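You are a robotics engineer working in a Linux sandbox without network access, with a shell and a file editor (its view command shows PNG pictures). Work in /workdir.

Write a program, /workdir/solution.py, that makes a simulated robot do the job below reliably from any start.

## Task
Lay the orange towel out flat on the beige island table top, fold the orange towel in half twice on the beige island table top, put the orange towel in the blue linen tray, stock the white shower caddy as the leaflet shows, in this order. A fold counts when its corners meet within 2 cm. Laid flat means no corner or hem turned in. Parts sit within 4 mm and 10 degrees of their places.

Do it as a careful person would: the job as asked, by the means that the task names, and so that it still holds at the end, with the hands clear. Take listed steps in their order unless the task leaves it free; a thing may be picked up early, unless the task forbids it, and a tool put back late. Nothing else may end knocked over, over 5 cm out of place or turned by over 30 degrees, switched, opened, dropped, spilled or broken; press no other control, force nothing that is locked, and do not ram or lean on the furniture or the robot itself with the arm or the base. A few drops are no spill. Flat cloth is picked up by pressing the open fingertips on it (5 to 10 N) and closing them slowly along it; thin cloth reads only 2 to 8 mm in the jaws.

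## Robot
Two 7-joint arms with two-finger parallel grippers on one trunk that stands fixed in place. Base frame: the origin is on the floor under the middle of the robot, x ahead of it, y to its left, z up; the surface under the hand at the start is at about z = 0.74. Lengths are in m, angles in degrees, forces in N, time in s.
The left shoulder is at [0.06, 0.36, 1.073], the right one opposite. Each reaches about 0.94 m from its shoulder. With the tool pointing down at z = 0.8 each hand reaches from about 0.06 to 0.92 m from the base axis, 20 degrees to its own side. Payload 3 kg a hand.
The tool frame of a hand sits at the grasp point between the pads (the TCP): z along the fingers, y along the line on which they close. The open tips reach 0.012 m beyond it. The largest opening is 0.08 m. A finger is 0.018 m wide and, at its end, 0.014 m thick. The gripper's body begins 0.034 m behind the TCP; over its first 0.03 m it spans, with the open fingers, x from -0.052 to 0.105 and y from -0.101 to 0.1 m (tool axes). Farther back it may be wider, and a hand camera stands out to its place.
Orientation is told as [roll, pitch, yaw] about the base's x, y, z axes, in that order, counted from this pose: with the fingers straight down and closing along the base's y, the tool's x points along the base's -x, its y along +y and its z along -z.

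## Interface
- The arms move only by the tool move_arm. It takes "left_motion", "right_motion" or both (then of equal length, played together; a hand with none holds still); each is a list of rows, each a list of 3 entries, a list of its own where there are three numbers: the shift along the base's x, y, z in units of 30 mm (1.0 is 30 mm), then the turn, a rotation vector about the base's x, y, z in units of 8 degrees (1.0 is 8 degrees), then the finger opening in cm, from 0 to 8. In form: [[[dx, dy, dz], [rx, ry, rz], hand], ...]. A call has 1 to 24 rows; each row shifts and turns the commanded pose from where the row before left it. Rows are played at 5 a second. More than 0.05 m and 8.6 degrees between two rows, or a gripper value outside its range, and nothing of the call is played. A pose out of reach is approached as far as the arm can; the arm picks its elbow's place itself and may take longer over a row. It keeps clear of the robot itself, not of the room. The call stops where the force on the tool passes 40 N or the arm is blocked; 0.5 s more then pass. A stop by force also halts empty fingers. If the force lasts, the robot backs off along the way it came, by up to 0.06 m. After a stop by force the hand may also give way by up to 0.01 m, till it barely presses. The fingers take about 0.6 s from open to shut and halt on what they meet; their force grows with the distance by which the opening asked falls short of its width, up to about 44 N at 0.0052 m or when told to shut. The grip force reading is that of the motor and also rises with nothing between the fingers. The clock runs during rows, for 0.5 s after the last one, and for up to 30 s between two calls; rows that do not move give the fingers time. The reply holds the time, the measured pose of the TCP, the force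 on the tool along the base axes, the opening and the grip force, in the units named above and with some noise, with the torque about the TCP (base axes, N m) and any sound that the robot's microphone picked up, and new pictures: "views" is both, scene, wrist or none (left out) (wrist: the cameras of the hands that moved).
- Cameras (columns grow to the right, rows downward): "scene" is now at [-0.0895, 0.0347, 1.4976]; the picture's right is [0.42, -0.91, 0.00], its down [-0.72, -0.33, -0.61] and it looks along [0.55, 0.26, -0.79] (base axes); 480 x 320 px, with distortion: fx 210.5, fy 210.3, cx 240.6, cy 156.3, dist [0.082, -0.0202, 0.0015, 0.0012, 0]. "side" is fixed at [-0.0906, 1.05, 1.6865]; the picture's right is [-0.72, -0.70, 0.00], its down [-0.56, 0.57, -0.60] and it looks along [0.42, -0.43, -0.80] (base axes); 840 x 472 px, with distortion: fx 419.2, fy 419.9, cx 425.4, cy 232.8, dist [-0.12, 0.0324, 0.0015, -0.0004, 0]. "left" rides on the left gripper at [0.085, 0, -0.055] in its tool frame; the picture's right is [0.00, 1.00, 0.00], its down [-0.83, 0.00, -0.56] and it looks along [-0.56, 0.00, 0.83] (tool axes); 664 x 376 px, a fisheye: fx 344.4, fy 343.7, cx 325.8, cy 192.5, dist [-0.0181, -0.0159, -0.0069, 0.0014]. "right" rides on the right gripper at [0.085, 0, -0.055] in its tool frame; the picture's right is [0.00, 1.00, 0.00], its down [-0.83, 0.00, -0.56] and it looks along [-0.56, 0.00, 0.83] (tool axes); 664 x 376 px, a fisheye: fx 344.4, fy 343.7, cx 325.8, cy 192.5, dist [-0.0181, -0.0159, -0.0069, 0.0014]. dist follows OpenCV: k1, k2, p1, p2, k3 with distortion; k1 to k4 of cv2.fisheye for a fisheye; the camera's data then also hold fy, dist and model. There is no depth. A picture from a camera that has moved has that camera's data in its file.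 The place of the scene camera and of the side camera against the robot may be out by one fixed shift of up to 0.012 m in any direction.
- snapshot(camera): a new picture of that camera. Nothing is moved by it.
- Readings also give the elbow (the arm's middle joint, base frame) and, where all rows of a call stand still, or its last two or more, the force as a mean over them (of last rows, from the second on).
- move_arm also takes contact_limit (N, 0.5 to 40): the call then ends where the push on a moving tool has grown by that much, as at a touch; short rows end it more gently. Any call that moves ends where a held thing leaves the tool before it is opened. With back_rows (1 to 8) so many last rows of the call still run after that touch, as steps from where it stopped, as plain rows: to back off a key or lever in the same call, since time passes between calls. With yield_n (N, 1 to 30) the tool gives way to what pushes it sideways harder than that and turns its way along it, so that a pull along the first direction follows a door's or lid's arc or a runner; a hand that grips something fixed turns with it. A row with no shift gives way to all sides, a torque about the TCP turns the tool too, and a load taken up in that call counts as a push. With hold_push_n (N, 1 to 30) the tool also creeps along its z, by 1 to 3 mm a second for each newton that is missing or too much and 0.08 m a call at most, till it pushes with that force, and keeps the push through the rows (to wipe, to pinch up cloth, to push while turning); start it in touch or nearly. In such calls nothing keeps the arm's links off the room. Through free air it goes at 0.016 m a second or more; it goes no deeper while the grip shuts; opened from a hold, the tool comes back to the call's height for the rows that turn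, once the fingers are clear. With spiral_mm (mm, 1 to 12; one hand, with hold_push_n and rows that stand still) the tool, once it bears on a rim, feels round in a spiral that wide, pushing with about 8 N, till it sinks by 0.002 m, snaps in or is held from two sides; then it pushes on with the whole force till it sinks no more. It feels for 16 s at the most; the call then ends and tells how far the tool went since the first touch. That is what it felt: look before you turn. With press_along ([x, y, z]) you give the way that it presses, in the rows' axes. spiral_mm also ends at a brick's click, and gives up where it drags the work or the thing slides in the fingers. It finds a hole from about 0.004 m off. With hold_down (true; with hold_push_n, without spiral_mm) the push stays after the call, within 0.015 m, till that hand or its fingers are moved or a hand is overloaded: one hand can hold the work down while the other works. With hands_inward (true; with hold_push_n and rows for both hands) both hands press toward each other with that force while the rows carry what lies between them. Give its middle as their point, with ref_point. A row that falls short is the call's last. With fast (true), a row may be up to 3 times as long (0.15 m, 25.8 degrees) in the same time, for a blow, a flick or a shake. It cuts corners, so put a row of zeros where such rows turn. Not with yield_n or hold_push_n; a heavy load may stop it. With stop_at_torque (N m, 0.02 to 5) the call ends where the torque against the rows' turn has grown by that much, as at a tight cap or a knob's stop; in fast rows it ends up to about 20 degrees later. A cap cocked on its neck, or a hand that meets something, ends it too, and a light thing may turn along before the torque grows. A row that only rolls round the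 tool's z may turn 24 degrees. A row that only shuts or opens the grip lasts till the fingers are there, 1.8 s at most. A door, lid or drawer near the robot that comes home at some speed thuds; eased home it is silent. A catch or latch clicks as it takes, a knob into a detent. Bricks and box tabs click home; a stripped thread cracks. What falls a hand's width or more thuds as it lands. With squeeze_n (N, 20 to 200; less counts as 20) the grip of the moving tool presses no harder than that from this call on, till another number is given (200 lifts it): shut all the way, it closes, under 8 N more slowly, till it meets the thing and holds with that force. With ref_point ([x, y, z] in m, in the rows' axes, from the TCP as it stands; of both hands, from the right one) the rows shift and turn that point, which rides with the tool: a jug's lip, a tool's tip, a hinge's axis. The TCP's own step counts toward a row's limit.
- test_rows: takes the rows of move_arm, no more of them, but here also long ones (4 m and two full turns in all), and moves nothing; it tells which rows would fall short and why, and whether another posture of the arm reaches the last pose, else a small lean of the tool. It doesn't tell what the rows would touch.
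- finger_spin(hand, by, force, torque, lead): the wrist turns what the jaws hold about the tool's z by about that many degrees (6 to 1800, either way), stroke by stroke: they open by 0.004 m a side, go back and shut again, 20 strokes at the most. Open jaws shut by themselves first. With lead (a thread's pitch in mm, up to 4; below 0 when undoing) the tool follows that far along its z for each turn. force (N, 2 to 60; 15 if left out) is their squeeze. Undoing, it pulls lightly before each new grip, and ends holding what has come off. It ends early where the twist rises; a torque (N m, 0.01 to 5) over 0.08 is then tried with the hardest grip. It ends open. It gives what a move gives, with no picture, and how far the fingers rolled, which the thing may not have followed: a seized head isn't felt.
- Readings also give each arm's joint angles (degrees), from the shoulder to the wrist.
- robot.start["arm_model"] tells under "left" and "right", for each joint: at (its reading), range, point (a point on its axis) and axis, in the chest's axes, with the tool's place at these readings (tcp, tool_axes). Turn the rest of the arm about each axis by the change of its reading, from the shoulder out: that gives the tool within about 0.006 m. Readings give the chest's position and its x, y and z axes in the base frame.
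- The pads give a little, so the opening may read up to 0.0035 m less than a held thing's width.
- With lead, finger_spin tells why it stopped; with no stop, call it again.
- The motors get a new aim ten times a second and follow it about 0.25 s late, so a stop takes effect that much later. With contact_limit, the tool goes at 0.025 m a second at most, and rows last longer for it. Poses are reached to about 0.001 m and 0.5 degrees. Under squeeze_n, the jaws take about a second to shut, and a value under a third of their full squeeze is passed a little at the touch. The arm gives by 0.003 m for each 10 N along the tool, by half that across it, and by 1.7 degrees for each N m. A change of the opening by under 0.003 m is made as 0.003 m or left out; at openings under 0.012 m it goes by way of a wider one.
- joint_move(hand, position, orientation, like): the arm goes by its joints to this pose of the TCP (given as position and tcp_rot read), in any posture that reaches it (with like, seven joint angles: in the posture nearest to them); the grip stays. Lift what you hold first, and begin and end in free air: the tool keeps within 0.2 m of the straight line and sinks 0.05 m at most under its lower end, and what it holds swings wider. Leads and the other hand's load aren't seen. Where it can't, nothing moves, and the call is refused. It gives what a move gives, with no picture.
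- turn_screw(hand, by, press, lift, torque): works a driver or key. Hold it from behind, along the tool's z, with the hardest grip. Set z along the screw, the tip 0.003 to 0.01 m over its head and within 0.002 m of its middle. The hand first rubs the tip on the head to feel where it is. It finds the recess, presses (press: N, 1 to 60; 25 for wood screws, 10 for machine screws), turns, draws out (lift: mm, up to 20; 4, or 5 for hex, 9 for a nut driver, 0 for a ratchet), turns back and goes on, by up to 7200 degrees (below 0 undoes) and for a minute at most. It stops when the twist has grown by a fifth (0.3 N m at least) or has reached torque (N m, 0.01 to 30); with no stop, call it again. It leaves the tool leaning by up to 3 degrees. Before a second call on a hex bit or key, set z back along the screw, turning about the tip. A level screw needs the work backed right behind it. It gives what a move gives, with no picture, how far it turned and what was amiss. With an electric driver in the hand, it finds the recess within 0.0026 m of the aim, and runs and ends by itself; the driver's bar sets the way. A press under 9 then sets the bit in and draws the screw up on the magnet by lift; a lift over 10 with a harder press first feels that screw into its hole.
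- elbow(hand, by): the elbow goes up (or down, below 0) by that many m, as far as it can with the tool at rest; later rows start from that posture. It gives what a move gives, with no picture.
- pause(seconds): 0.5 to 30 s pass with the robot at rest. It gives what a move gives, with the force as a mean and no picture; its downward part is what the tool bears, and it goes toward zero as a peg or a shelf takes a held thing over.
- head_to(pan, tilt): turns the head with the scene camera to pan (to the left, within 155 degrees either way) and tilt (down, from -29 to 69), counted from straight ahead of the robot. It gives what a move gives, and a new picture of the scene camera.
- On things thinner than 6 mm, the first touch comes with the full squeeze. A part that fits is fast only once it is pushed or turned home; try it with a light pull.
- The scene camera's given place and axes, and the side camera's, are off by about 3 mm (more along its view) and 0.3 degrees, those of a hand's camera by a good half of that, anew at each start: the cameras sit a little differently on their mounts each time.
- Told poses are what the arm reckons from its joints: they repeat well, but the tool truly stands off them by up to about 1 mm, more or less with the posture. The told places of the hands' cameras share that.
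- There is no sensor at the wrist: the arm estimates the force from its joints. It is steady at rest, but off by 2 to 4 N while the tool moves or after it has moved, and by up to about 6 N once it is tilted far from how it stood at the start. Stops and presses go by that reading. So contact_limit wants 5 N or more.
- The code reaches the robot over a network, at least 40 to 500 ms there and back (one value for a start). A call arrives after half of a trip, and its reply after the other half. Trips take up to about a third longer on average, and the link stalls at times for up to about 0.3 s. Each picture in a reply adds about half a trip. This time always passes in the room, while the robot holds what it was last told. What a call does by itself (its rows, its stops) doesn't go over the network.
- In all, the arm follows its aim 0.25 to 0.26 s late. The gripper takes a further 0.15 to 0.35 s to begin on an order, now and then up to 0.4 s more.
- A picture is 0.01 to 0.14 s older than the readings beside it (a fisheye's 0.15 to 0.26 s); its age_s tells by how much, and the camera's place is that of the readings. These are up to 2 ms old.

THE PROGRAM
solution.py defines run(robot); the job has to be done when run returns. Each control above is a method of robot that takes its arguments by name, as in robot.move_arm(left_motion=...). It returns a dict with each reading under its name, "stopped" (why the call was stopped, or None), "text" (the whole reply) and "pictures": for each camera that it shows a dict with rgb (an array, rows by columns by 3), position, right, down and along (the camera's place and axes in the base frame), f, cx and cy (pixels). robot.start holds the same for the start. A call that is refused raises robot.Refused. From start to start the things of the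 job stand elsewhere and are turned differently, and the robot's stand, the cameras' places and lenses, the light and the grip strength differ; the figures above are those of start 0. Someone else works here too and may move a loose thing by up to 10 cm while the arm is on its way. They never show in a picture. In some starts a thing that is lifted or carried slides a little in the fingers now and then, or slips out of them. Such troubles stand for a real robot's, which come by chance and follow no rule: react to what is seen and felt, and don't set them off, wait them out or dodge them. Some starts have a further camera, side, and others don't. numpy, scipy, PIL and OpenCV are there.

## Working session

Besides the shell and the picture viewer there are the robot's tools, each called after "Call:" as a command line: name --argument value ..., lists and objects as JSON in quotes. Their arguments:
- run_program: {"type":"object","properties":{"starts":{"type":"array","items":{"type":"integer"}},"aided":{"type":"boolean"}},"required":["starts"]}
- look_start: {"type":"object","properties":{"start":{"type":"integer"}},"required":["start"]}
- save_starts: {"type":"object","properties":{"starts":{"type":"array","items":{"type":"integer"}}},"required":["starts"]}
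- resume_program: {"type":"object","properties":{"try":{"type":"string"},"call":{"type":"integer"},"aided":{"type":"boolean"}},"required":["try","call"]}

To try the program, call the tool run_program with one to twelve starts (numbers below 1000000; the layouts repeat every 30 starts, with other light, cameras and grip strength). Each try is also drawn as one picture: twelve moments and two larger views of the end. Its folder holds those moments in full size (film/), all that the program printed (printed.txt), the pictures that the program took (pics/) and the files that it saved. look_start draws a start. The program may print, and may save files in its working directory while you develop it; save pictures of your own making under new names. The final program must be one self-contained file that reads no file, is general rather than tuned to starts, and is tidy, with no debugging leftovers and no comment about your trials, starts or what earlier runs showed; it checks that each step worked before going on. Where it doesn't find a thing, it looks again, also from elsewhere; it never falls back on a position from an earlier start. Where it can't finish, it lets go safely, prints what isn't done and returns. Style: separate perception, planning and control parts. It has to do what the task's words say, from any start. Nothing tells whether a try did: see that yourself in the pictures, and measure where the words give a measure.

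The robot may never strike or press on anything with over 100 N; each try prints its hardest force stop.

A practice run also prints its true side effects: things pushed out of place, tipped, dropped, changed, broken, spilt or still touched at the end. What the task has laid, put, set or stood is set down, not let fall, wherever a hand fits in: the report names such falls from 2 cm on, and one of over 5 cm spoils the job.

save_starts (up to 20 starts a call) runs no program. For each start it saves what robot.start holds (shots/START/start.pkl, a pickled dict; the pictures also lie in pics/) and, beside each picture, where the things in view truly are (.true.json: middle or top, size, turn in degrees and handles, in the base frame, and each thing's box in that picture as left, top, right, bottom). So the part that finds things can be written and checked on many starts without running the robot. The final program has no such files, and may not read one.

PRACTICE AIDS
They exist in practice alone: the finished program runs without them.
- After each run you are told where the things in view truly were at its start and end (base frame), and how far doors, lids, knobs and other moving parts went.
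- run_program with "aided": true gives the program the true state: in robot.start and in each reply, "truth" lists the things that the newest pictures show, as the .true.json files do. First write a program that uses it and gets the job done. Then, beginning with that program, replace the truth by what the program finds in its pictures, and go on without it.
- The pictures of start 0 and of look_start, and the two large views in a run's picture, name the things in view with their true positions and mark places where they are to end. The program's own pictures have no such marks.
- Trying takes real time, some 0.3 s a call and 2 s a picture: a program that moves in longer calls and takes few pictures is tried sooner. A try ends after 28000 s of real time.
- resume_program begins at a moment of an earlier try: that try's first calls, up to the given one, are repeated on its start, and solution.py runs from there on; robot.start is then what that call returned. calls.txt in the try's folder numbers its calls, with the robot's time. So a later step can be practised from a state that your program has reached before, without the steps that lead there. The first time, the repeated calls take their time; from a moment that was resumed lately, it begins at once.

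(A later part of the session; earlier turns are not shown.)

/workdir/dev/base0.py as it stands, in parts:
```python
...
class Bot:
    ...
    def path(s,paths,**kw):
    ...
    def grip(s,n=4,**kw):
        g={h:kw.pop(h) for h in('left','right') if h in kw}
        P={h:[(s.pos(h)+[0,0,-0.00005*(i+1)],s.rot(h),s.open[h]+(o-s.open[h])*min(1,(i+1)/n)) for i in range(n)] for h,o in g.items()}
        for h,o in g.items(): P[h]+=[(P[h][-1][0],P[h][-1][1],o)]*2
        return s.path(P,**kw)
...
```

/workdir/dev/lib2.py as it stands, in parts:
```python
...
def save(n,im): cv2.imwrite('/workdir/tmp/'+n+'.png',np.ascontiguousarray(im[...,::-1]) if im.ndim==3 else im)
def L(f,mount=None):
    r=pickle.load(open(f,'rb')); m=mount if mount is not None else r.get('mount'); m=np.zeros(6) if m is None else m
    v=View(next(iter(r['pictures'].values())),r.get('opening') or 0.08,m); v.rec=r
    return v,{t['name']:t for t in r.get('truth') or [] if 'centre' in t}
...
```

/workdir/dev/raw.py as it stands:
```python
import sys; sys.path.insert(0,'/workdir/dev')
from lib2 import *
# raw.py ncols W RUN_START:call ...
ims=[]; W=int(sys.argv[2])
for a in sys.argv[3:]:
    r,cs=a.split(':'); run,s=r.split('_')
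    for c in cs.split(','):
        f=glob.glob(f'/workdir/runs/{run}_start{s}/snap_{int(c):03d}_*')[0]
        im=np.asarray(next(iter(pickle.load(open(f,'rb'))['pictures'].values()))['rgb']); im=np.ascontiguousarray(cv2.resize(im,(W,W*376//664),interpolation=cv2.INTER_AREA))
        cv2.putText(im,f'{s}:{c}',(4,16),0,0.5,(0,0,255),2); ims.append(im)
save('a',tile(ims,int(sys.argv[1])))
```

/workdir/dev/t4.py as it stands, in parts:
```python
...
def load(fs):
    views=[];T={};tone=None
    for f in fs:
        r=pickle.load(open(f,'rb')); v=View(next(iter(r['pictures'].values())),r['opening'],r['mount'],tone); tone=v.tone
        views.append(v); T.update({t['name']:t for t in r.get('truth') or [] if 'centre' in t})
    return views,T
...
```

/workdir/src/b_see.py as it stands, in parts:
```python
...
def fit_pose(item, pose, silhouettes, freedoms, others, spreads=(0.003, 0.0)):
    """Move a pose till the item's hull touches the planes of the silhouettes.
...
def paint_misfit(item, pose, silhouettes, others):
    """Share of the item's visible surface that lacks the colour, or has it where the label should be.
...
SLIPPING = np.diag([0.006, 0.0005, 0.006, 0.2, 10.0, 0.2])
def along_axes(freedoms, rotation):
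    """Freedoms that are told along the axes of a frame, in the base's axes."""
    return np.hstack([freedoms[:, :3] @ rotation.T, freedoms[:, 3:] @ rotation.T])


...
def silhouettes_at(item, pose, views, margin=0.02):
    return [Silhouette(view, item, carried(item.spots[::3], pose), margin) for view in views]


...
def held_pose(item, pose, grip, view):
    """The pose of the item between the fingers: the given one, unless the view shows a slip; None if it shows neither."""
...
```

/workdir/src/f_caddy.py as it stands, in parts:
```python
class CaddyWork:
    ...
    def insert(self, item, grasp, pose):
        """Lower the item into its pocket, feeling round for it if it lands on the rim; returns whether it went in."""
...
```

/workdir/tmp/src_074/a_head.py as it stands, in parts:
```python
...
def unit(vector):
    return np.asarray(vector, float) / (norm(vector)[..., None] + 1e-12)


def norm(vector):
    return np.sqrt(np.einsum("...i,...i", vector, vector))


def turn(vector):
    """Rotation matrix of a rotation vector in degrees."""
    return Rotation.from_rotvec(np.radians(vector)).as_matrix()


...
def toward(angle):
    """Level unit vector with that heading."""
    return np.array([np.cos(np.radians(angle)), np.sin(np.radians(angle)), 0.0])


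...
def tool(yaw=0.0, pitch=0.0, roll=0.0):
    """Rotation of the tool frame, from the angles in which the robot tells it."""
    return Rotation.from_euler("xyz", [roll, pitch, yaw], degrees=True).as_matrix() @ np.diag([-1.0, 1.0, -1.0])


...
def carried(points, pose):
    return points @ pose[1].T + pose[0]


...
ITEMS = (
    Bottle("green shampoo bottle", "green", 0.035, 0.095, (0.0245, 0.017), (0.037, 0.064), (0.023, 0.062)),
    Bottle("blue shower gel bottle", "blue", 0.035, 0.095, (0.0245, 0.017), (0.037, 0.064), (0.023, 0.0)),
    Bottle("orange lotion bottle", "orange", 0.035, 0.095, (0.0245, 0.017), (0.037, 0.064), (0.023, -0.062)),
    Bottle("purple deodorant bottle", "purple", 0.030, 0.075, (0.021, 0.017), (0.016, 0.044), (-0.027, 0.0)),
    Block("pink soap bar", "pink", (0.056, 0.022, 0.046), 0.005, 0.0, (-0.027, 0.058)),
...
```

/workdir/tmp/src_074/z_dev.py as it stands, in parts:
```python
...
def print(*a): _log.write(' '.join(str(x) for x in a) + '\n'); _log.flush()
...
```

```bash
cd /workdir; sed -n '290,414p' src/b_see.py; cat dev/lib2.py; ls dev | tr '\n' ' '
```

```text
    Each row of freedoms is a shift and a turn by one standard deviation.  Returns the pose and the
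    misfit, from 0 (all planes are touched) to 1.
    """
    amounts, moved, misfit = np.zeros(len(freedoms)), pose, 1.0
    for spread in spreads:
        hull = carried(item.hull, moved)
        hiding = [*others, *(part.placed(moved) for part in item.trim)]
        planes = []
        for silhouette in silhouettes:
            view = silhouette.view
            normals = silhouette.normals[view.shows(hull, hiding)[(hull @ silhouette.normals.T).argmax(0)]]
            noise = np.full(len(normals), 0.0002 + 0.8 * norm(moved[0] - view.place) / view.focal[0])
            planes.append(np.column_stack([normals, normals @ view.place, noise]))
        planes = np.vstack(planes)
        if len(planes) < 8:
            return moved, 1.0
        normals, offsets, noise = planes[:, :3], planes[:, 3], planes[:, 4]
        for _ in range(6):
            arms = item.hull @ moved[1].T
            arms = arms[(arms @ normals.T).argmax(0)]
            gaps = ((arms + moved[0]) * normals).sum(1) - offsets
            slopes = np.hstack([normals, np.radians(np.cross(arms, normals))]) @ freedoms.T
            weights = 1 / (spread ** 2 + noise ** 2 + gaps ** 2)
            amounts -= np.linalg.solve(slopes.T * weights @ slopes + np.eye(len(amounts)),
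                                       slopes.T @ (weights * gaps) + amounts)
            motion = amounts @ freedoms
            moved = pose[0] + motion[:3], turn(motion[3:]) @ pose[1]
        misfit = np.mean(gaps ** 2 / (gaps ** 2 + 4 * noise ** 2))
    return moved, misfit


def paint_misfit(item, pose, silhouettes, others):
    """Share of the item's visible surface that lacks the colour, or has it where the label should be.

    A few spots alone count for less.
    """
    spots, normals = carried(item.spots, pose), item.spot_normals @ pose[1].T
    hiding = [*others, *(part.placed(pose) for part in item.trim)]
    wrong = []
    for silhouette in silhouettes:
        view = silhouette.view
        seen = ((unit(view.place - spots) * normals).sum(1) > 0.35) & view.shows(spots, hiding)
        seen &= view.sample(silhouette.merged, spots) < 0.5
        wrong.extend((view.sample(silhouette.mask, spots[seen]) > 0.5) != item.spot_tinted[seen])
    return sum(wrong) / max(len(wrong), 20)


def bristle_texture(item, pose, views):
    """How strongly the brightness ripples along the strip where the bristles would be."""
    strip = lattice(np.arange(-0.026, 0.026, 0.0013), [0.0], item.height / 2 - np.array([0.003, 0.005, 0.007]))
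    strip = carried(strip[:, 0], pose) + Z * 0.005
    ripples = [np.median(np.abs(np.diff(np.log(view.sample(view.grey, strip).mean(1) + 10), 2)))
               for view in views if view.shows(strip.reshape(-1, 3)).all()]
    return np.mean(ripples) if ripples else 0.0


def is_upright(pose, within=3.0):
    return pose[1][2, 2] > np.cos(np.radians(within))


def levelled(item, rotation):
    """The nearest rotation in which the item rests on level ground."""
    up = rotation[2]
    if item.round:
        level = Z if up[2] > 0.7 else unit(up * (1, 1, 0))
    else:
        level = np.sign(up) * (np.abs(up) == np.abs(up).max())
    axis = np.cross(rotation @ level, Z)
    return turn(unit(axis) * np.degrees(np.arcsin(norm(axis)))) @ rotation


def resting(item, place, rotation, ground):
    return at_height(place, ground + item.reach_down(rotation)), rotation


SLIDING = np.diag([0.03, 0.03, 0, 0, 0, 30])[[0, 1, 5]]
LEANING = np.diag([0.03, 0.03, 0.002, 10, 10, 30])
SINKING = np.diag([0.001, 0.001, 0.02, 1.5, 1.5, 1.0])
COCKING = np.diag([0.01, 0.001, 0.02, 2.0, 20.0, 1.0])
SLIPPING = np.diag([0.006, 0.0005, 0.006, 0.2, 10.0, 0.2])


def along_axes(freedoms, rotation):
    """Freedoms that are told along the axes of a frame, in the base's axes."""
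    return np.hstack([freedoms[:, :3] @ rotation.T, freedoms[:, 3:] @ rotation.T])


def settle(item, pose, silhouettes, others, grounds):
    """The best fit with the item level on one of the grounds, or leaning on the board's edge."""
    rotation = levelled(item, pose[1])
    level, misfit = min((fit_pose(item, resting(item, pose[0], rotation, ground), silhouettes, SLIDING, others)
                         for ground in grounds), key=lambda fit: fit[1])
    leaning = fit_pose(item, level, silhouettes, LEANING, others)[0]
    leaning, leaning_misfit = fit_pose(item, resting(item, *leaning, TABLE_Z), silhouettes, LEANING, others)
    tilt = norm(turn_between(levelled(item, leaning[1]), leaning[1]))
    proof = 0.06 if not item.round and abs(rotation[2, 1]) < 0.5 else 0.2
    return (leaning, leaning_misfit) if 5 < tilt < 35 and leaning_misfit < misfit - proof else (level, misfit)


def silhouettes_at(item, pose, views, margin=0.02):
    return [Silhouette(view, item, carried(item.spots[::3], pose), margin) for view in views]


def support(silhouettes):
    return sum(len(silhouette.normals) > 0 for silhouette in silhouettes)


def refine_item(item, pose, views, others):
    """The item's pose if the views, and the last one in particular, show it near the given one; else None."""
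    silhouettes = silhouettes_at(item, pose, views)
    if pose[0][2] - item.reach_down(pose[1]) > BOARD_Z + 0.003:
        found, misfit = fit_pose(item, pose, silhouettes, LEANING * (1, 1, 3, 0.3, 0.3, 0.1), others)
    else:
        found, misfit = settle(item, pose, silhouettes, others, (TABLE_Z, BOARD_Z))
    sound = misfit < 0.45 and max(paint_misfit(item, found, some, others) for some in (silhouettes, silhouettes[-1:])) < 0.3
    return found if sound and norm(found[0] - pose[0]) < 0.02 else None


def has_left(item, pose, view, others):
    """Whether the view has the item's place in plain sight, and the item is not there."""
    spots = carried(item.spots[item.spot_tinted], pose)
    return view.shows(spots, others).mean() > 0.8 and view.sample(view.mask(item.colour), spots).mean() < 0.15


import sys,time,glob,pickle,re
exec(''.join(open(f).read() for f in sorted(glob.glob('/workdir/src/[a-c]_*.py'))))
np.set_printoptions(precision=3,suppress=True,linewidth=200)
def save(n,im): cv2.imwrite('/workdir/tmp/'+n+'.png',np.ascontiguousarray(im[...,::-1]) if im.ndim==3 else im)
def L(f,mount=None):
    r=pickle.load(open(f,'rb')); m=mount if mount is not None else r.get('mount'); m=np.zeros(6) if m is None else m
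    v=View(next(iter(r['pictures'].values())),r.get('opening') or 0.08,m); v.rec=r
    return v,{t['name']:t for t in r.get('truth') or [] if 'centre' in t}
from sheet import tile
_cur.py base0.py cam.py cf.sh cl.sh e1.py e10.py e11.py e12.py e13.py e14.py e15.py e16.py e17.py e18.py e19.py e2.py e20.py e21.py e22.py e23.py e24.py e25.py e26.py e3.py e4.py e5.py e6.py e7.py e8.py e9.py ed.py edit1.py ev.sh f2.py f3.py fl.sh folds.py folds2.py folds3.py fp.py full.py full2.py j6.py lf.py lg.sh lib1.py lib2.py lib3.py meas.py ms.py multi.py oh.py p1.py p2.py pin.py pk.sh pv.py q1.py q2.py r1.py r2.py r3.py r4.py r5.py r6.py r7.py r8.py raw.py rounds.py rs.py rs.sh sg.sh sheet.py show.py st.sh summ.py summ2.py t1.py t10.py t11.py t12.py t13.py t14.py t15.py t16.py t17.py t18.py t2.py t3.py t4.py t5.py t6.py t7.py t8.py t9.py te.py traymove.py tv.py undef.py v.sh v1.py v2.py v3.py x1.py x2.py x3.py x4.py x5.py x6.py x7.py y1.py zm.py zoom.py 
```

```bash
cd /workdir; for f in runs/0*_start*/log.txt; do n=$(grep -c "held_pose" $f); s=$(grep -c "held_pose.*SLIP" $f); [ $s -gt 0 ] && echo "$f $n $s"; done | tail -30; grep -h "held_pose" runs/0[0-4]*_start*/log.txt | grep -v "SAME" | cut -c1-200 | tail -40
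```

```text
runs/042_start125/log.txt 11 2
runs/042_start127/log.txt 8 1
runs/042_start134/log.txt 9 1
runs/043_start123/log.txt 7 1
runs/043_start152/log.txt 9 1
runs/043_start178/log.txt 8 1
runs/044_start193/log.txt 12 2
runs/072_start241/log.txt 10 1
runs/072_start247/log.txt 6 6
runs/072_start257/log.txt 3 1
runs/072_start268/log.txt 2 1
runs/074_start284/log.txt 2 1
runs/077_start361/log.txt 8 1
runs/077_start362/log.txt 9 1
runs/077_start367/log.txt 12 8
= held_pose purple P([0.374, 0.9116, 0.7742] z=[0.0, -1.0, -0.04] x=92.8) vs true [ 0.   0.6 -0.8] t90 y0.0 shift [ 0.6 -0.   0.1] turn [0.  2.4 0.2] cpu=0.0
= held_pose green P([0.5844, 0.7614, 0.8497] z=[-0.03, 0.01, 1.0] x=-14.6) vs true [ 0.4  0.4 -2.3] t0 y177.0 shift [0.  0.3 1.8] turn [ 0.4 -1.5  0. ] cpu=0.0
= held_pose blue None cpu=0.0
= held_pose orange P([0.4117, 0.9495, 0.7743] z=[0.03, -0.99, -0.13] x=92.1) vs true [ 0.7  0.5 -3.7] t90 y-178.0 shift [0.4 0.6 3.2] turn [ 0.1  7.3 -0. ] cpu=0.0
= held_pose orange P([0.4113, 0.9489, 0.7779] z=[0.03, -1.0, 0.0] x=-154.2) vs true [ 1.3 -0.1 -3.1] t82 y172.0 shift [-0.1  0.2 -0.1] turn [ 0.1  0.2 -0.4] cpu=0.0
= held_pose green P([0.5864, 0.7625, 0.8508] z=[-0.01, -0.0, 1.0] x=-0.2) vs true [ 1.4  0.5 -0.2] t0 y-78.0 shift [-0.9  0.2  0.7] turn [ 0.1 -0.3 -0. ] cpu=0.0
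= held_pose blue P([0.5858, 0.7001, 0.8496] z=[-0.02, -0.0, 1.0] x=-0.2) vs true [ 0.8  0.1 -1.4] t1 y-23.0 shift [0.1 0.5 1.4] turn [-0.2 -0.8  0. ] cpu=0.0
= held_pose orange P([0.5879, 0.6387, 0.8524] z=[0.03, 0.03, 1.0] x=30.1) vs true [ 3.9  1.7 -0.6] t0 y-134.0 shift [-2.5 -0.6  2. ] turn [ 0.2  2.6 -0.5] cpu=0.0
= held_pose green P([0.584, 0.7639, 0.8492] z=[-0.03, 0.01, 1.0] x=-15.2) vs true [-0.   0.9 -1.8] t1 y-114.0 shift [0.4 0.1 2.4] turn [ 0.4 -1.4  0. ] cpu=0.0
= held_pose blue P([0.5838, 0.7018, 0.8503] z=[-0.03, 0.0, 1.0] x=0.2) vs true [-0.2  0.8 -2.7] t0 y25.0 shift [-0.   0.2  1.4] turn [ 0.1 -1.6  0. ] cpu=0.0
= held_pose orange P([0.5832, 0.6389, 0.8502] z=[-0.01, 0.02, 1.0] x=-14.6) vs true [-0.8  1.9 -0.8] t1 y-162.0 shift [ 0.9 -0.   0.9] turn [ 0.5 -1.  -0. ] cpu=0.0
= held_pose purple P([0.5328, 0.7016, 0.8395] z=[-0.06, 0.02, 1.0] x=-15.0) vs true [-0.2  1.6 -1.5] t0 y8.0 shift [1.  0.1 1.8] turn [ 0.2 -3.   0. ] cpu=0.0
= held_pose pink P([0.5342, 0.7599, 0.8263] z=[-0.01, 0.03, 1.0] x=-90.9) vs true [-0.8  0.9 -0.7] t0 y90.0 shift [1.2 0.1 0.4] turn [ 0.1 -1.6  0.9] cpu=0.0
= held_pose yellow P([0.5353, 0.6443, 0.826] z=[-0.02, -0.04, 1.0] x=91.1) vs true [0.3 2.3 1. ] t0 y89.0 shift [-0.5 -0.3  1.1] turn [ 0.1 -2.3 -1.7] cpu=0.0
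= held_pose purple P([0.5598, 0.5998, 0.7683] z=[-0.02, -0.97, -0.23] x=88.1) vs true [-0.2  0.8 -6.7] t90 y-4.0 shift [ 0.7 -0.1  6.8] turn [-0.1 13.2 -1.3] cpu=0.0
= held_pose purple P([0.5604, 0.6025, 0.7671] z=[-0.04, -0.94, -0.34] x=85.8) vs true [  0.4   1.5 -14.9] t76 y-55.0 shift [3.8 0.1 7.1] turn [-0.  20.2  0.4] cpu=0.0
= held_pose purple P([0.5602, 0.5996, 0.7736] z=[-0.04, -1.0, -0.08] x=83.2) vs true [  0.2  -4.4 -15.4] t56 y-74.0 shift [ 0.4 -0.1  1.2] turn [-0.2  4.4 -0.1] cpu=0.0
= held_pose green P([0.7333, 0.4123, 0.8495] z=[-0.03, 0.02, 1.0] x=-44.9) vs true [ 0.3  0.3 -2.5] t0 y26.0 shift [ 0.3 -0.1  2.1] turn [-0.2 -2.  -0. ] cpu=0.0
= held_pose blue P([0.7344, 0.35, 0.8467] z=[-0.02, 0.02, 1.0] x=-30.1) vs true [ 0.4 -0.  -4.3] t1 y-138.0 shift [-0.7  0.2  5. ] turn [ 0.4 -1.4  0.1] cpu=0.0
= held_pose orange P([0.7333, 0.2893, 0.8506] z=[-0.02, 0.01, 1.0] x=-44.9) vs true [-0.7  1.3 -0.4] t0 y-178.0 shift [0.5 0.2 0.5] turn [-0.5 -1.1  0. ] cpu=0.0
= held_pose purple P([0.6864, 0.3485, 0.8407] z=[0.07, -0.07, 1.0] x=-30.2) vs true [ 3.4 -1.5 -1.3] t1 y-19.0 shift [-3.3  0.3  3.1] turn [-0.5  5.1  1.1] cpu=0.0
= held_pose purple P([0.6845, 0.3499, 0.8411] z=[0.01, 0.01, 1.0] x=-30.0) vs true [ 4.5 -2.1 -0.9] t5 y-19.0 shift [-0.6 -0.1  0.7] turn [ 0.2  0.5 -0.4] cpu=0.0
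= held_pose pink P([0.683, 0.4111, 0.8278] z=[0.01, -0.0, 1.0] x=-88.5) vs true [0.  1.1 0.8] t1 y-90.0 shift [ 0.5 -0.4 -1.5] turn [-0.   0.3 -1.4] cpu=0.0
= held_pose yellow P([0.683, 0.292, 0.8267] z=[-0.01, -0.02, 1.0] x=-89.7) vs true [ 0.   1.  -0.3] t0 y90.0 shift [ 0.3 -0.2  0.1] turn [-0.1  1.1 -0.2] cpu=0.0
= held_pose green P([0.6346, 0.7125, 0.8497] z=[-0.03, 0.02, 1.0] x=-15.3) vs true [ 0.6  0.5 -2.3] t1 y22.0 shift [-0.4  0.2  1.8] turn [ 0.8 -1.9 -0. ] cpu=0.0
= held_pose blue P([0.6387, 0.6535, 0.8505] z=[0.02, 0.01, 1.0] x=15.1) vs true [ 4.7  1.5 -0.5] t0 y161.0 shift [-2.8  0.3  3.9] turn [ 0.1  1.2 -0. ] cpu=0.0
= held_pose orange P([0.6346, 0.5892, 0.8505] z=[-0.02, 0.01, 1.0] x=-0.0) vs true [-0.4  0.2 -0.5] t1 y-179.0 shift [1.2 0.1 0.7] turn [ 0.7 -1.   0.1] cpu=0.0
= held_pose purple P([0.5832, 0.6521, 0.84] z=[-0.05, 0.02, 1.0] x=-14.6) vs true [ 0.2  1.1 -2. ] t1 y-47.0 shift [1.4 0.7 1.6] turn [ 0.4 -3.2 -0. ] cpu=0.0
= held_pose pink P([0.5424, 0.4417, 0.7822] z=[0.01, -0.02, 1.0] x=-119.5) vs true [ 0.4 -0.3 -0.8] t0 y-120.0 shift [-0.7  0.3  0.6] turn [-0.3  0.8 -0.9] cpu=0.0
= held_pose pink P([0.5845, 0.7105, 0.8275] z=[0.0, 0.02, 1.0] x=-90.4) vs true [ 0.5 -0.5 -0.5] t1 y89.0 shift [ 1.1 -0.2 -0.2] turn [ 0.1 -1.   0.4] cpu=0.0
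= held_pose yellow P([0.5838, 0.5948, 0.8263] z=[0.01, 0.02, 1.0] x=-90.3) vs true [0.8 0.8 0.3] t3 y-90.0 shift [0.8 0.1 1.5] turn [-0.1 -1.   0.4] cpu=0.0
= held_pose purple SLIP P([0.4094, 0.886, 0.7953] z=[0.08, -0.02, 1.0] x=-15.4) vs true [ 6.4 -3.  -1.7] t1 y-89.0 shift [-4.9 -0.7  5.4] turn [ 0.1  4.5 -0.1] cpu=0.0
= held_pose green SLIP None cpu=0.0
= held_pose purple SLIP P([0.5691, 0.5957, 0.798] z=[0.04, -0.05, 1.0] x=-44.8) vs true [ 5.1 -3.3 -1. ] t2 y-34.0 shift [-6.3  1.   3.8] turn [ 0.   3.2 -0. ] cpu=0.0
= held_pose orange SLIP P([0.4094, 0.9501, 0.7671] z=[0.8, -0.53, -0.27] x=147.1) vs true [-1.6  2.1 -9.9] t90 y-124.0 shift [3.7 0.6 9.8] turn [ 0.  15.6  0.1] cpu=0.0
= held_pose orange SLIP P([0.413, 0.9481, 0.7705] z=[0.86, -0.46, -0.22] x=150.3) vs true [-1.   1.1 -7.5] t90 y-118.0 shift [1.8 0.7 6.9] turn [-0.  12.8 -0. ] cpu=0.0
= held_pose green SLIP P([0.4641, 0.9504, 0.7711] z=[0.83, -0.54, -0.12] x=147.1) vs true [ 0.1  0.4 -5.9] t88 y58.0 shift [-0.3  0.2  6.8] turn [-0.   7.2 -0. ] cpu=0.0
= held_pose purple SLIP P([0.4099, 0.9524, 0.7604] z=[0.77, -0.41, -0.49] x=151.8) vs true [ -2.1   2.4 -14.6] t90 y-118.0 shift [ 3.3  0.6 14.1] turn [ 0.  29.1  0.1] cpu=0.0
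= held_pose purple SLIP P([0.5333, 0.4629, 0.7701] z=[0.13, -0.96, -0.23] x=97.0) vs true [ 0.3  1.9 -4.9] t90 y7.0 shift [1.4 0.1 4.8] turn [ 0.  13.3  0.1] cpu=0.0
= held_pose purple SLIP P([0.5333, 0.4622, 0.7808] z=[0.14, -0.97, 0.19] x=-82.5) vs true [ 0.3  1.2 -0.2] t77 y-41.0 shift [-1.   0.1 -5.9] turn [  0. -11.   0.] cpu=0.0
```

```bash
cd /workdir; cat > dev/hp.py <<'EOF'
import sys; sys.path.insert(0,'/workdir/dev')
from lib2 import *
data=[]
for f in sorted(glob.glob('/workdir/runs/0[4-7]*_start*/log.txt')):
    if f.split('/')[-2][:3] < '042': continue
    snap=None
    for l in open(f):
        m=re.match(r'\s+(\d+) snap left',l)
        if m: snap=int(m[1])
        m=re.match(r'= held_pose (\w+) (SAME|SLIP) P\(\[(.*?)\] z=\[(.*?)\] x=(\S+)\) vs true \[(.*?)\] t(\d+) .*shift \[(.*?)\] turn \[(.*?)\]',l)
        if not m: continue
        fs=glob.glob(f[:-7]+f'snap_{snap:03d}_*')
        if not fs: continue
        item=[i for i in ITEMS if i.colour==m[1]][0]
        v,tr=L(fs[0]); rd=v.rec.get('reading')
        if not rd: continue
        r,p,y=rd['left_tcp_rot']; grip=(np.array(rd['left_position']),tool(y,p,r))
        pos=np.array(eval(m[3])); z=unit(np.array(eval(m[4]))); h=toward(float(m[5]))
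        x=h-Z*(h@z)/z[2] if abs(z[2])>0.3 else np.cross(z,Z)
        x=unit(x); R=np.column_stack([x,np.cross(z,x),z])
        sh=np.array(m[8].split(),float)/1e3; tu=np.array(m[9].split(),float)
        given=(pos-grip[1]@sh, turn(-(grip[1]@tu))@R)
        t=tr.get(item.name)
        if not t: continue
        if not item.round and abs(z[2])<0.9: continue
        err=norm(given[0]-np.array(t['centre']))*1e3; dt=np.degrees(np.arccos(np.clip(given[1][2,2],-1,1)))-t['tilt']
        data.append((f.split('/')[-2],snap,item.colour,m[2],given,grip,fs[0],err,dt))
pickle.dump(data,open('/workdir/tmp/hp.pkl','wb')); print(len(data))
for d in data:
    if d[7]>5 or abs(d[8])>6: print(d[0],d[1],d[2],d[3],f'err {d[7]:.1f} dtilt {d[8]:.0f}')
EOF
python dev/hp.py
```

```text
445
042_start125 50 purple SAME err 7.7 dtilt -4
042_start127 53 purple SAME err 5.3 dtilt -6
042_start134 50 orange SAME err 10.3 dtilt 16
043_start123 50 orange SAME err 7.7 dtilt 13
043_start152 50 green SAME err 5.8 dtilt 9
043_start173 209 pink SAME err 4.4 dtilt -7
043_start178 52 purple SAME err 14.4 dtilt 30
044_start193 295 purple SLIP err 6.2 dtilt 13
072_start241 341 purple SAME err 5.7 dtilt -4
072_start242 283 orange SAME err 6.7 dtilt 1
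072_start247 54 purple SLIP err 6.0 dtilt 12
072_start247 60 purple SLIP err 5.5 dtilt 13
072_start247 66 purple SLIP err 5.5 dtilt 13
072_start268 51 purple SAME err 14.5 dtilt 30
074_start284 51 orange SAME err 8.7 dtilt 15
077_start361 554 purple SAME err 8.3 dtilt 15
077_start362 488 green SLIP err 6.0 dtilt -2
077_start362 625 pink SAME err 0.5 dtilt -157
077_start362 642 pink SAME err 1.3 dtilt -179
077_start367 54 purple SLIP err 6.2 dtilt 15
077_start367 60 purple SLIP err 6.1 dtilt 16
077_start367 66 purple SLIP err 6.3 dtilt 16
077_start367 566 purple SLIP err 5.3 dtilt 13
077_start377 265 blue SAME err 22.0 dtilt 0
```

```bash
cd /workdir; cat > dev/hp2.py <<'EOF'
import sys; sys.path.insert(0,'/workdir/dev')
from lib2 import *
data=pickle.load(open('/workdir/tmp/hp.pkl','rb'))
rows=[]
for run,snap,col,kind,given,grip,f,err,dt in data:
    item=[i for i in ITEMS if i.colour==col][0]
    if not item.round: continue
    v,tr=L(f)
    def ev(pose):
        s=silhouettes_at(item,pose,[v],0.025)
        found,m=fit_pose(item,pose,s,along_axes(SLIPPING,grip[1]),[],(0.006,0.002,0.0))
        _,m2=fit_pose(item,pose,s,along_axes(SLIPPING*0.1,grip[1]),[],(0.002,0.0))
        return m,m2,norm(carried(item.skin,found)-carried(item.skin,pose)).max()*1e3,paint_misfit(item,pose,s,[]),paint_misfit(item,found,s,[]),found
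    a=ev(given); good=err<3.5 and abs(dt)<4
    b=ev((given[0]-Z*-0.010,given[1]))
    c=ev((grip[0]+turn(grip[1][:,1]*15)@(given[0]-grip[0]),turn(grip[1][:,1]*15)@given[1]))
    rows.append((run,snap,col,good,abs(given[1][2,2])>0.7,a[:5],b[:5],c[:5],norm(b[5][0]-given[0])*1e3,norm(c[5][0]-given[0])*1e3))
pickle.dump(rows,open('/workdir/tmp/hp2.pkl','wb'))
f=lambda a:' '.join(f'{x:5.2f}' for x in a)
for r in rows:
    if r[5][2]>9 or not r[3]: print(r[0],r[1],r[2],'good' if r[3] else 'BAD ','up' if r[4] else 'ly',f(r[5]))
for up in (1,0):
    g=[r for r in rows if r[3] and r[4]==up]; print('upright',up,len(g))
    for k,n in ((5,'true'),(6,'10mm'),(7,'15deg')):
        A=np.array([r[k] for r in g]); print(n,'m',np.percentile(A[:,0],[5,50,95]),'m2-m',np.percentile(A[:,1]-A[:,0],[5,25,50,95,100]),'moved',np.percentile(A[:,2],[5,50,95]),'paint',np.percentile(A[:,3],[5,50,95,100]))
    print('resid',np.percentile([r[8] for r in g],[50,90]),np.percentile([r[9] for r in g],[50,90]))
EOF
time python dev/hp2.py
```

```text
042_start125 47 purple good up  0.12  0.48  9.26  0.03  0.03
042_start125 50 purple BAD  up  0.09  0.11  2.36  0.06  0.03
042_start125 194 blue BAD  up  0.15  0.31  6.33  0.00  0.00
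042_start127 53 purple BAD  up  0.30  0.34  0.84  0.06  0.09
042_start134 47 orange good ly  0.21  0.37 23.69  0.00  0.00
042_start134 50 orange BAD  ly  0.20  0.22  4.32  0.00  0.00
043_start123 47 orange good ly  0.25  0.46 18.15  0.00  0.00
043_start123 50 orange BAD  ly  0.21  0.40  6.06  0.00  0.00
043_start150 66 blue good up  0.35  0.43  9.64  0.00  0.00
043_start152 47 green good ly  0.29  0.43 13.27  0.08  0.09
043_start152 50 green BAD  ly  0.37  0.47  0.90  0.17  0.17
043_start161 47 green good ly  0.35  0.25 29.79  0.10  0.00
043_start173 47 green good ly  0.35  0.26 29.68  0.12  0.00
043_start174 47 blue good ly  0.36  0.28 30.02  0.05  0.00
043_start178 52 purple BAD  ly  0.41  0.42  6.33  0.00  0.00
044_start193 292 purple good ly  0.19  0.42 13.92  0.11  0.00
044_start193 295 purple BAD  ly  0.06  0.44 13.00  0.00  0.04
044_start203 48 green good ly  0.41  0.36 32.19  0.05  0.00
072_start241 338 purple good up  0.04  0.33  9.55  0.18  0.06
072_start241 341 purple BAD  up  0.07  0.10  0.62  0.00  0.00
072_start242 48 green good ly  0.36  0.68 12.12  0.12  0.10
072_start242 283 orange BAD  up  0.04  0.29  5.78  0.36  0.00
072_start247 51 purple good ly  0.14  0.61 14.00  0.11  0.00
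072_start247 54 purple BAD  ly  0.07  0.46 12.76  0.00  0.00
072_start247 57 purple good ly  0.13  0.35 12.58  0.11  0.00
072_start247 60 purple BAD  ly  0.09  0.42 12.42  0.00  0.00
072_start247 63 purple good ly  0.14  0.35 12.96  0.12  0.00
072_start247 66 purple BAD  ly  0.07  0.43 13.05  0.00  0.00
072_start248 263 blue BAD  up  0.64  0.75 16.52  0.09  0.44
072_start257 49 purple good up  0.20  0.42 11.49  0.03  0.03
072_start263 48 green good ly  0.41  0.54 12.77  0.00  0.10
072_start268 48 purple good ly  0.25  0.33 33.46  0.09  0.00
072_start268 51 purple BAD  ly  0.38  0.45  5.85  0.00  0.00
074_start281 50 green good ly  0.43  0.39 31.43  0.08  0.00
074_start284 48 orange good ly  0.20  0.35 21.94  0.00  0.00
074_start284 51 orange BAD  ly  0.10  0.22  2.63  0.00  0.00
077_start361 67 purple good ly  0.48  0.46  9.66  0.00  0.00
077_start361 551 purple good ly  0.24  0.31 17.81  0.00  0.00
077_start361 554 purple BAD  ly  0.28  0.16  2.72  0.00  0.00
077_start362 48 green good ly  0.45  0.66 11.83  0.13  0.20
077_start362 488 green BAD  up  0.17  0.56  9.51  0.03  0.00
077_start367 51 purple good ly  0.25  0.55 15.35  0.15  0.00
077_start367 54 purple BAD  ly  0.08  0.48 14.03  0.00  0.00
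077_start367 57 purple good ly  0.19  0.43 14.46  0.11  0.00
077_start367 60 purple BAD  ly  0.07  0.45 14.32  0.00  0.00
077_start367 63 purple good ly  0.19  0.36 14.48  0.11  0.00
077_start367 66 purple BAD  ly  0.06  0.46 14.56  0.00  0.00
077_start367 563 purple good ly  0.19  0.42 13.90  0.11  0.00
077_start367 566 purple BAD  ly  0.30  0.43 24.00  0.00  0.00
077_start377 265 blue BAD  up  1.00  1.00  0.00  0.00  0.00
077_start383 48 green good ly  0.36  0.33 31.74  0.00  0.00
077_start384 48 blue good ly  0.43  0.40 12.88  0.00  0.10
upright 1 236
true m [0.04  0.122 0.422] m2-m [0.01  0.032 0.072 0.218 0.46 ] moved [0.867 3.112 6.627] paint [0.    0.    0.04  0.222]
10mm m [0.033 0.118 0.717] m2-m [0.01  0.353 0.431 0.769 0.832] moved [ 1.869 11.827 15.036] paint [0.    0.288 0.402 0.516]
15deg m [0.037 0.125 0.619] m2-m [0.315 0.632 0.685 0.806 0.895] moved [12.478 25.018 28.857] paint [0.    0.545 0.697 0.735]
resid [2.683 4.393] [2.298 4.685]
upright 0 38
true m [0.125 0.252 1.   ] m2-m [-0.083  0.     0.117  0.302  0.466] moved [ 0.    12.921 31.811] paint [0.    0.082 0.133 0.148]
10mm m [0.042 0.185 1.   ] m2-m [0.    0.321 0.514 0.711 0.833] moved [ 0.    11.22  24.265] paint [0.    0.225 0.457 0.5  ]
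15deg m [0.109 0.251 1.   ] m2-m [0.    0.23  0.358 0.671 0.807] moved [ 0.    11.076 22.801] paint [0.  0.  0.2 0.2]
resid [ 3.444 10.   ] [ 4.874 11.422]
real	0m46.857s
user	0m55.136s
sys	0m0.510s
```

```bash
cd /workdir; grep -n "^615\|^ *615" runs/077_start367/calls.txt | cut -c1-400; python dev/raw.py 2 664 077_367:614,607; grep -h "arm was blocked" runs/0[4-7]*_start*/log.txt | grep " t=" | cut -c1-260; ls runs/077_start367/film
```

```text
615:615 1169.4 s move_arm
  283 t=521 m {'contact_limit': 12} l: [0.5713, 0.4115, 0.7721] [-0.2, -2.9, -93.1] F[0.7, 1.3, -1.9] o=0.0504 j=[14, 30, -17, 131, 29, 24, -121] r: [0.5615, 0.2324, 0.7716] [0.1, -2.6, 86.9] F[-0.1, 0.0, -0.4] o=0.0511 j=[45, 65, 8, 61, -7, 52, -35] stopped i
  615 t=1169 m  l: [0.6253, 0.6292, 0.8151] [0.5, 52.2, 89.9] F[-2.2, 0.9, -2.2] o=0.0418 j=[-25, 56, -18, 76, 51, 94, 32] stopped in row 17 (left hand): the arm was blocked; the commanded pose is now the measured
00_0s.png
01_37s.png
02_94s.png
03_135s.png
04_190s.png
05_299s.png
06_414s.png
07_641s.png
08_750s.png
09_882s.png
10_1085s.png
11_1207s.png
```

View /workdir/runs/077_start367/film.png

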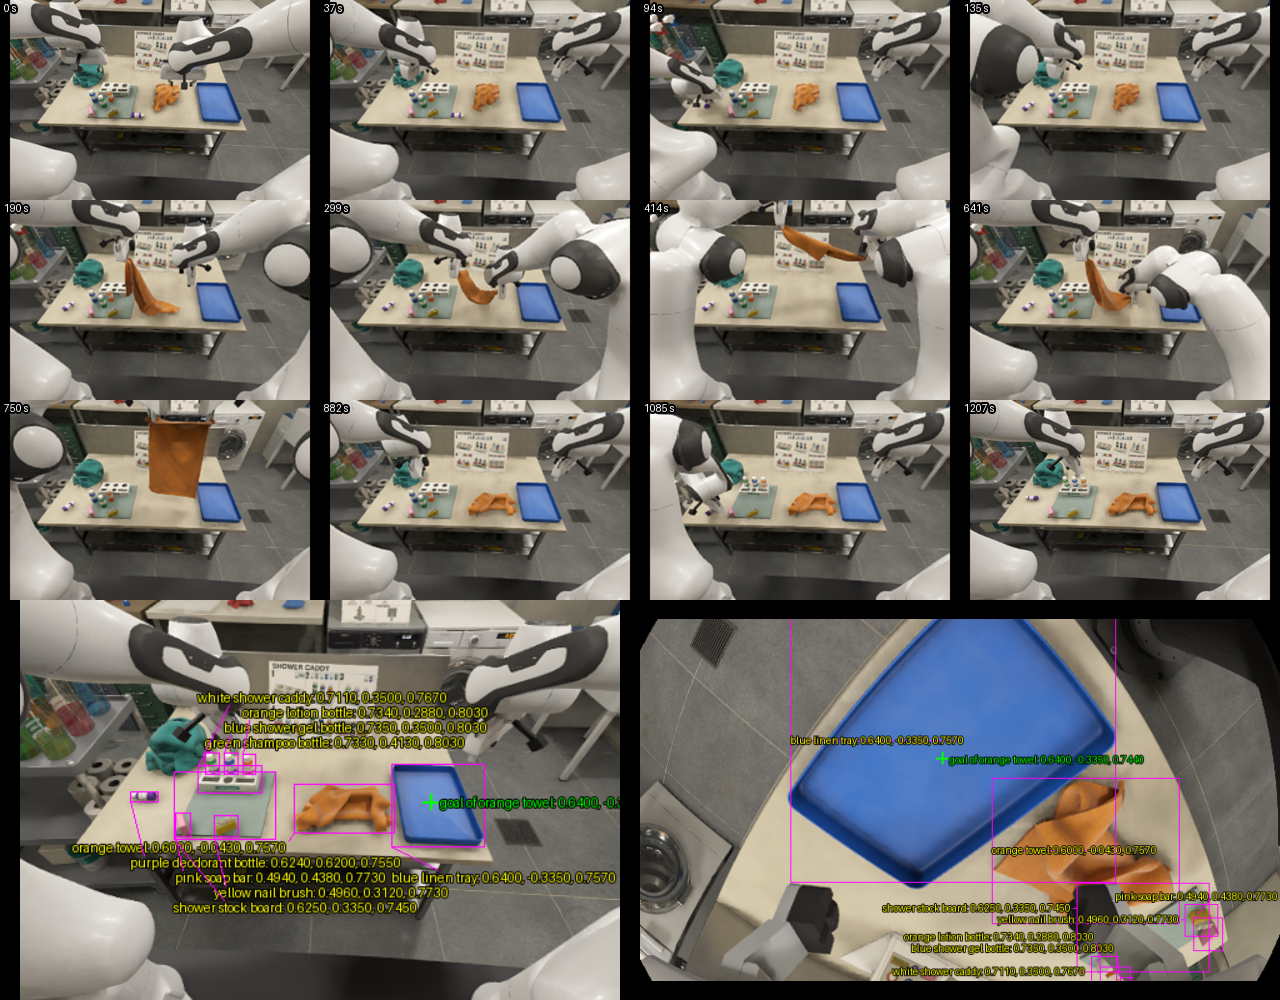

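```bash
cd /workdir; python - <<'EOF'
import sys; sys.path.insert(0,'/workdir/dev')
from lib2 import *
import os
print(os.listdir('shots')[:40])
a=cv2.imread('start0/pics/000_side.png')[...,::-1]; b=cv2.imread('runs/077_start367/film/10_1085s.png')[...,::-1]; print(a.shape,b.shape)
b=cv2.resize(b,(int(b.shape[1]*472/b.shape[0]),472))
save('a',np.hstack([a,b]))
EOF
```

```text
['3', '23', '8', '5', '17', '26', '27', '21', '9', '2', '11', '25', '13', '6', '14', '19', '29', '24', '7', '0', '22', '20', '10', '18', '15', '12', '16', '4', '1', '28']
(472, 840, 3) (400, 640, 3)
```

View /workdir/tmp/a.png

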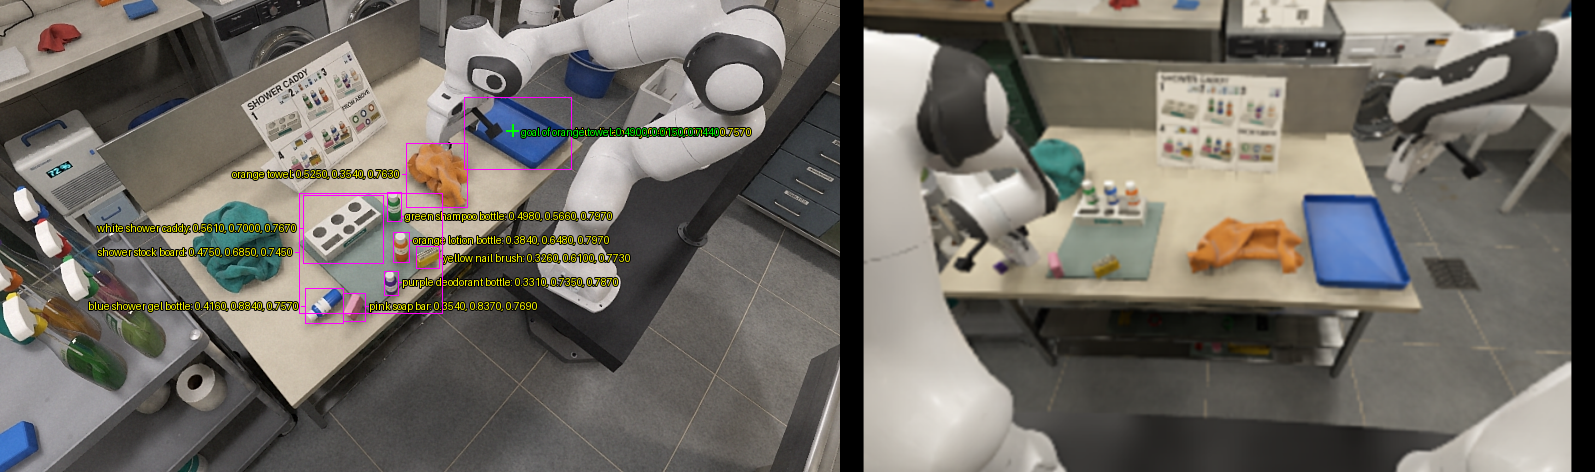

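```bash
cd /workdir; grep -n "WRIST\|^HAND\|^FINGER" -A3 src/a_head.py | head -40; grep -n "def free_spots" -A22 src/b_see.py; python - <<'EOF'
import sys; sys.path.insert(0,'/workdir/dev')
from lib2 import *
import json
def ray(cam,px):
    K=np.array([[cam['f'],0,cam['cx']],[0,cam.get('fy',cam['f']),cam['cy']],[0,0,1]])
    u=cv2.undistortPoints(np.array([[px]],float),K,np.array(cam['dist']))[0,0]
    return np.array(cam['position']),np.array(cam['right'])*u[0]+np.array(cam['down'])*u[1]+np.array(cam['along'])
c=json.load(open('start0/pics/000_side.json'))
for n,px in (('table corner',(285,405)),('bolt',(193,335)),('edge',(70,222)),('bottle foot',(150,350)),('bottle foot2',(112,380)),('bottle top',(78,270))):
    o,d=ray(c,px); print(n,[(o+d*(z-o[2])/d[2]).round(3) for z in (0.74,0.85,0.95,1.05,1.2)])
EOF
```

```text
228:FINGER = (frustum((0.012, (-0.009, 0.009), (0, 0.014)), (-0.007, (-0.009, 0.009), (0, 0.016))),
229-          frustum((-0.005, (-0.0105, 0.0105), (0.008, 0.016)), (-0.022, (-0.0105, 0.0105), (0.010, 0.027))),
230-          frustum((-0.022, (-0.0105, 0.0105), (0.008, 0.027)), (-0.034, (-0.0105, 0.0105), (0.008, 0.027))))
231-# The gripper's nose, body and plug, the camera and its bracket; then the flange and the room for the wrist.
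232:HAND = (frustum((-0.034, (-0.02, 0.02), (-0.1, 0.1)), (-0.05, (-0.032, 0.032), (-0.102, 0.102))),
233-        frustum((-0.05, (-0.032, 0.032), (-0.102, 0.102)), (-0.1, (-0.032, 0.032), (-0.102, 0.102))),
234-        frustum((-0.043, (-0.052, -0.03), (-0.02, 0.02)), (-0.1, (-0.052, -0.03), (-0.02, 0.02))),
235-        frustum((-0.04, (0.07, 0.105), (-0.025, 0.025)), (-0.09, (0.07, 0.115), (-0.025, 0.025))),
--
237:WRIST = rings([(z, 0.056) for z in np.arange(-0.1, -0.17, -0.012)] + [(-0.17, 0.1), (-0.207, 0.138), (-0.24, 0.138)], 30)
238-
239-
240-def caddy_solid(caddy):
566:def free_spots(views, low, high):
567-    """Places on the table, and how far from each the views show nothing but bare table."""
568-    plan = Plan(low, high, 0.005, TABLE_Z)
569-    share, seen = plan.share(views, View.bare_table)
570-    bare = np.pad(ndimage.median_filter((share * seen > 0.9) & (share > 0.3), 3), 1)
571-    radii = ndimage.distance_transform_edt(bare)[1:-1, 1:-1] * plan.step
572-    return plan.points[::4, ::4].reshape(-1, 3), radii[::4, ::4].ravel()
573-
574-
575-def find_heap(views, low, high):
576-    """The crumpled towel, as posts that stand where the views agree on a large orange patch."""
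577-    plan = Plan(low, high, 0.025, TABLE_Z + 0.02)
578-    share, seen = plan.share(views, lambda view: colour_patches(view, "orange")[1])
579-    return [Solid(place, (0.018, 0.018, 0.042), round_=True) for place in plan.points[(share > 0.7) & (seen > 1.5)]]
580-
581-
582-def rim_pixels(view, caddy, others, search):
583-    """Which rim points the view shows as a step from bright to dark, and the pixels of these steps."""
584-    points, inward = carried(RIM_POINTS, caddy), RIM_INWARD @ caddy[1].T
585-    step = 0.00025
586-    offsets = np.arange(-search - 0.001, search + 0.001, step)
587-    lines = points[:, None] + inward[:, None] * offsets[:, None]
588-    drops = -ndimage.gaussian_filter1d(view.sample(view.grey, lines), 0.0006 / step, axis=1, order=1, mode="nearest")
table corner [array([0.298, 1.095, 0.74 ]), array([0.253, 1.09 , 0.85 ]), array([0.212, 1.085, 0.95 ]), array([0.171, 1.08 , 1.05 ]), array([0.109, 1.073, 1.2  ])]
bolt [array([0.6  , 1.164, 0.74 ]), array([0.52 , 1.151, 0.85 ]), array([0.447, 1.139, 0.95 ]), array([0.374, 1.127, 1.05 ]), array([0.264, 1.109, 1.2  ])]
edge [array([1.238, 1.28 , 0.74 ]), array([1.083, 1.253, 0.85 ]), array([0.943, 1.229, 0.95 ]), array([0.803, 1.204, 1.05 ]), array([0.592, 1.168, 1.2  ])]
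bottle foot [array([0.642, 1.264, 0.74 ]), array([0.557, 1.239, 0.85 ]), array([0.479, 1.216, 0.95 ]), array([0.402, 1.194, 1.05 ]), array([0.286, 1.16 , 1.2  ])]
bottle foot2 [array([0.638, 1.368, 0.74 ]), array([0.553, 1.331, 0.85 ]), array([0.476, 1.297, 0.95 ]), array([0.399, 1.264, 1.05 ]), array([0.284, 1.213, 1.2  ])]
bottle top [array([1.027, 1.32 , 0.74 ]), array([0.897, 1.289, 0.85 ]), array([0.779, 1.26 , 0.95 ]), array([0.661, 1.232, 1.05 ]), array([0.484, 1.189, 1.2  ])]
```

```bash
cd /workdir; grep "snap left c_survey" runs/077_start367/log.txt | head -7; python dev/raw.py 2 664 077_367:614,607,12,15
```

```text
  14 snap left c_survey
  17 snap left c_survey
  20 snap left c_survey
  23 snap left c_survey
  26 snap left c_survey
  29 snap left c_survey
  76 snap left c_surveyTraceback (most recent call last):
  File "/workdir/dev/raw.py", line 8, in <module>
    f=glob.glob(f'/workdir/runs/{run}_start{s}/snap_{int(c):03d}_*')[0]
      ~~~~~~~~~~~~~~~~~~~~~~~~~~~~~~~~~~~~~~~~~~~~~~~~~~~~~~~~~~~~~~^^^
IndexError: list index out of range
```

```bash
cd /workdir; python dev/raw.py 2 664 077_367:614,17,26,29
```

```text
(no output)
```

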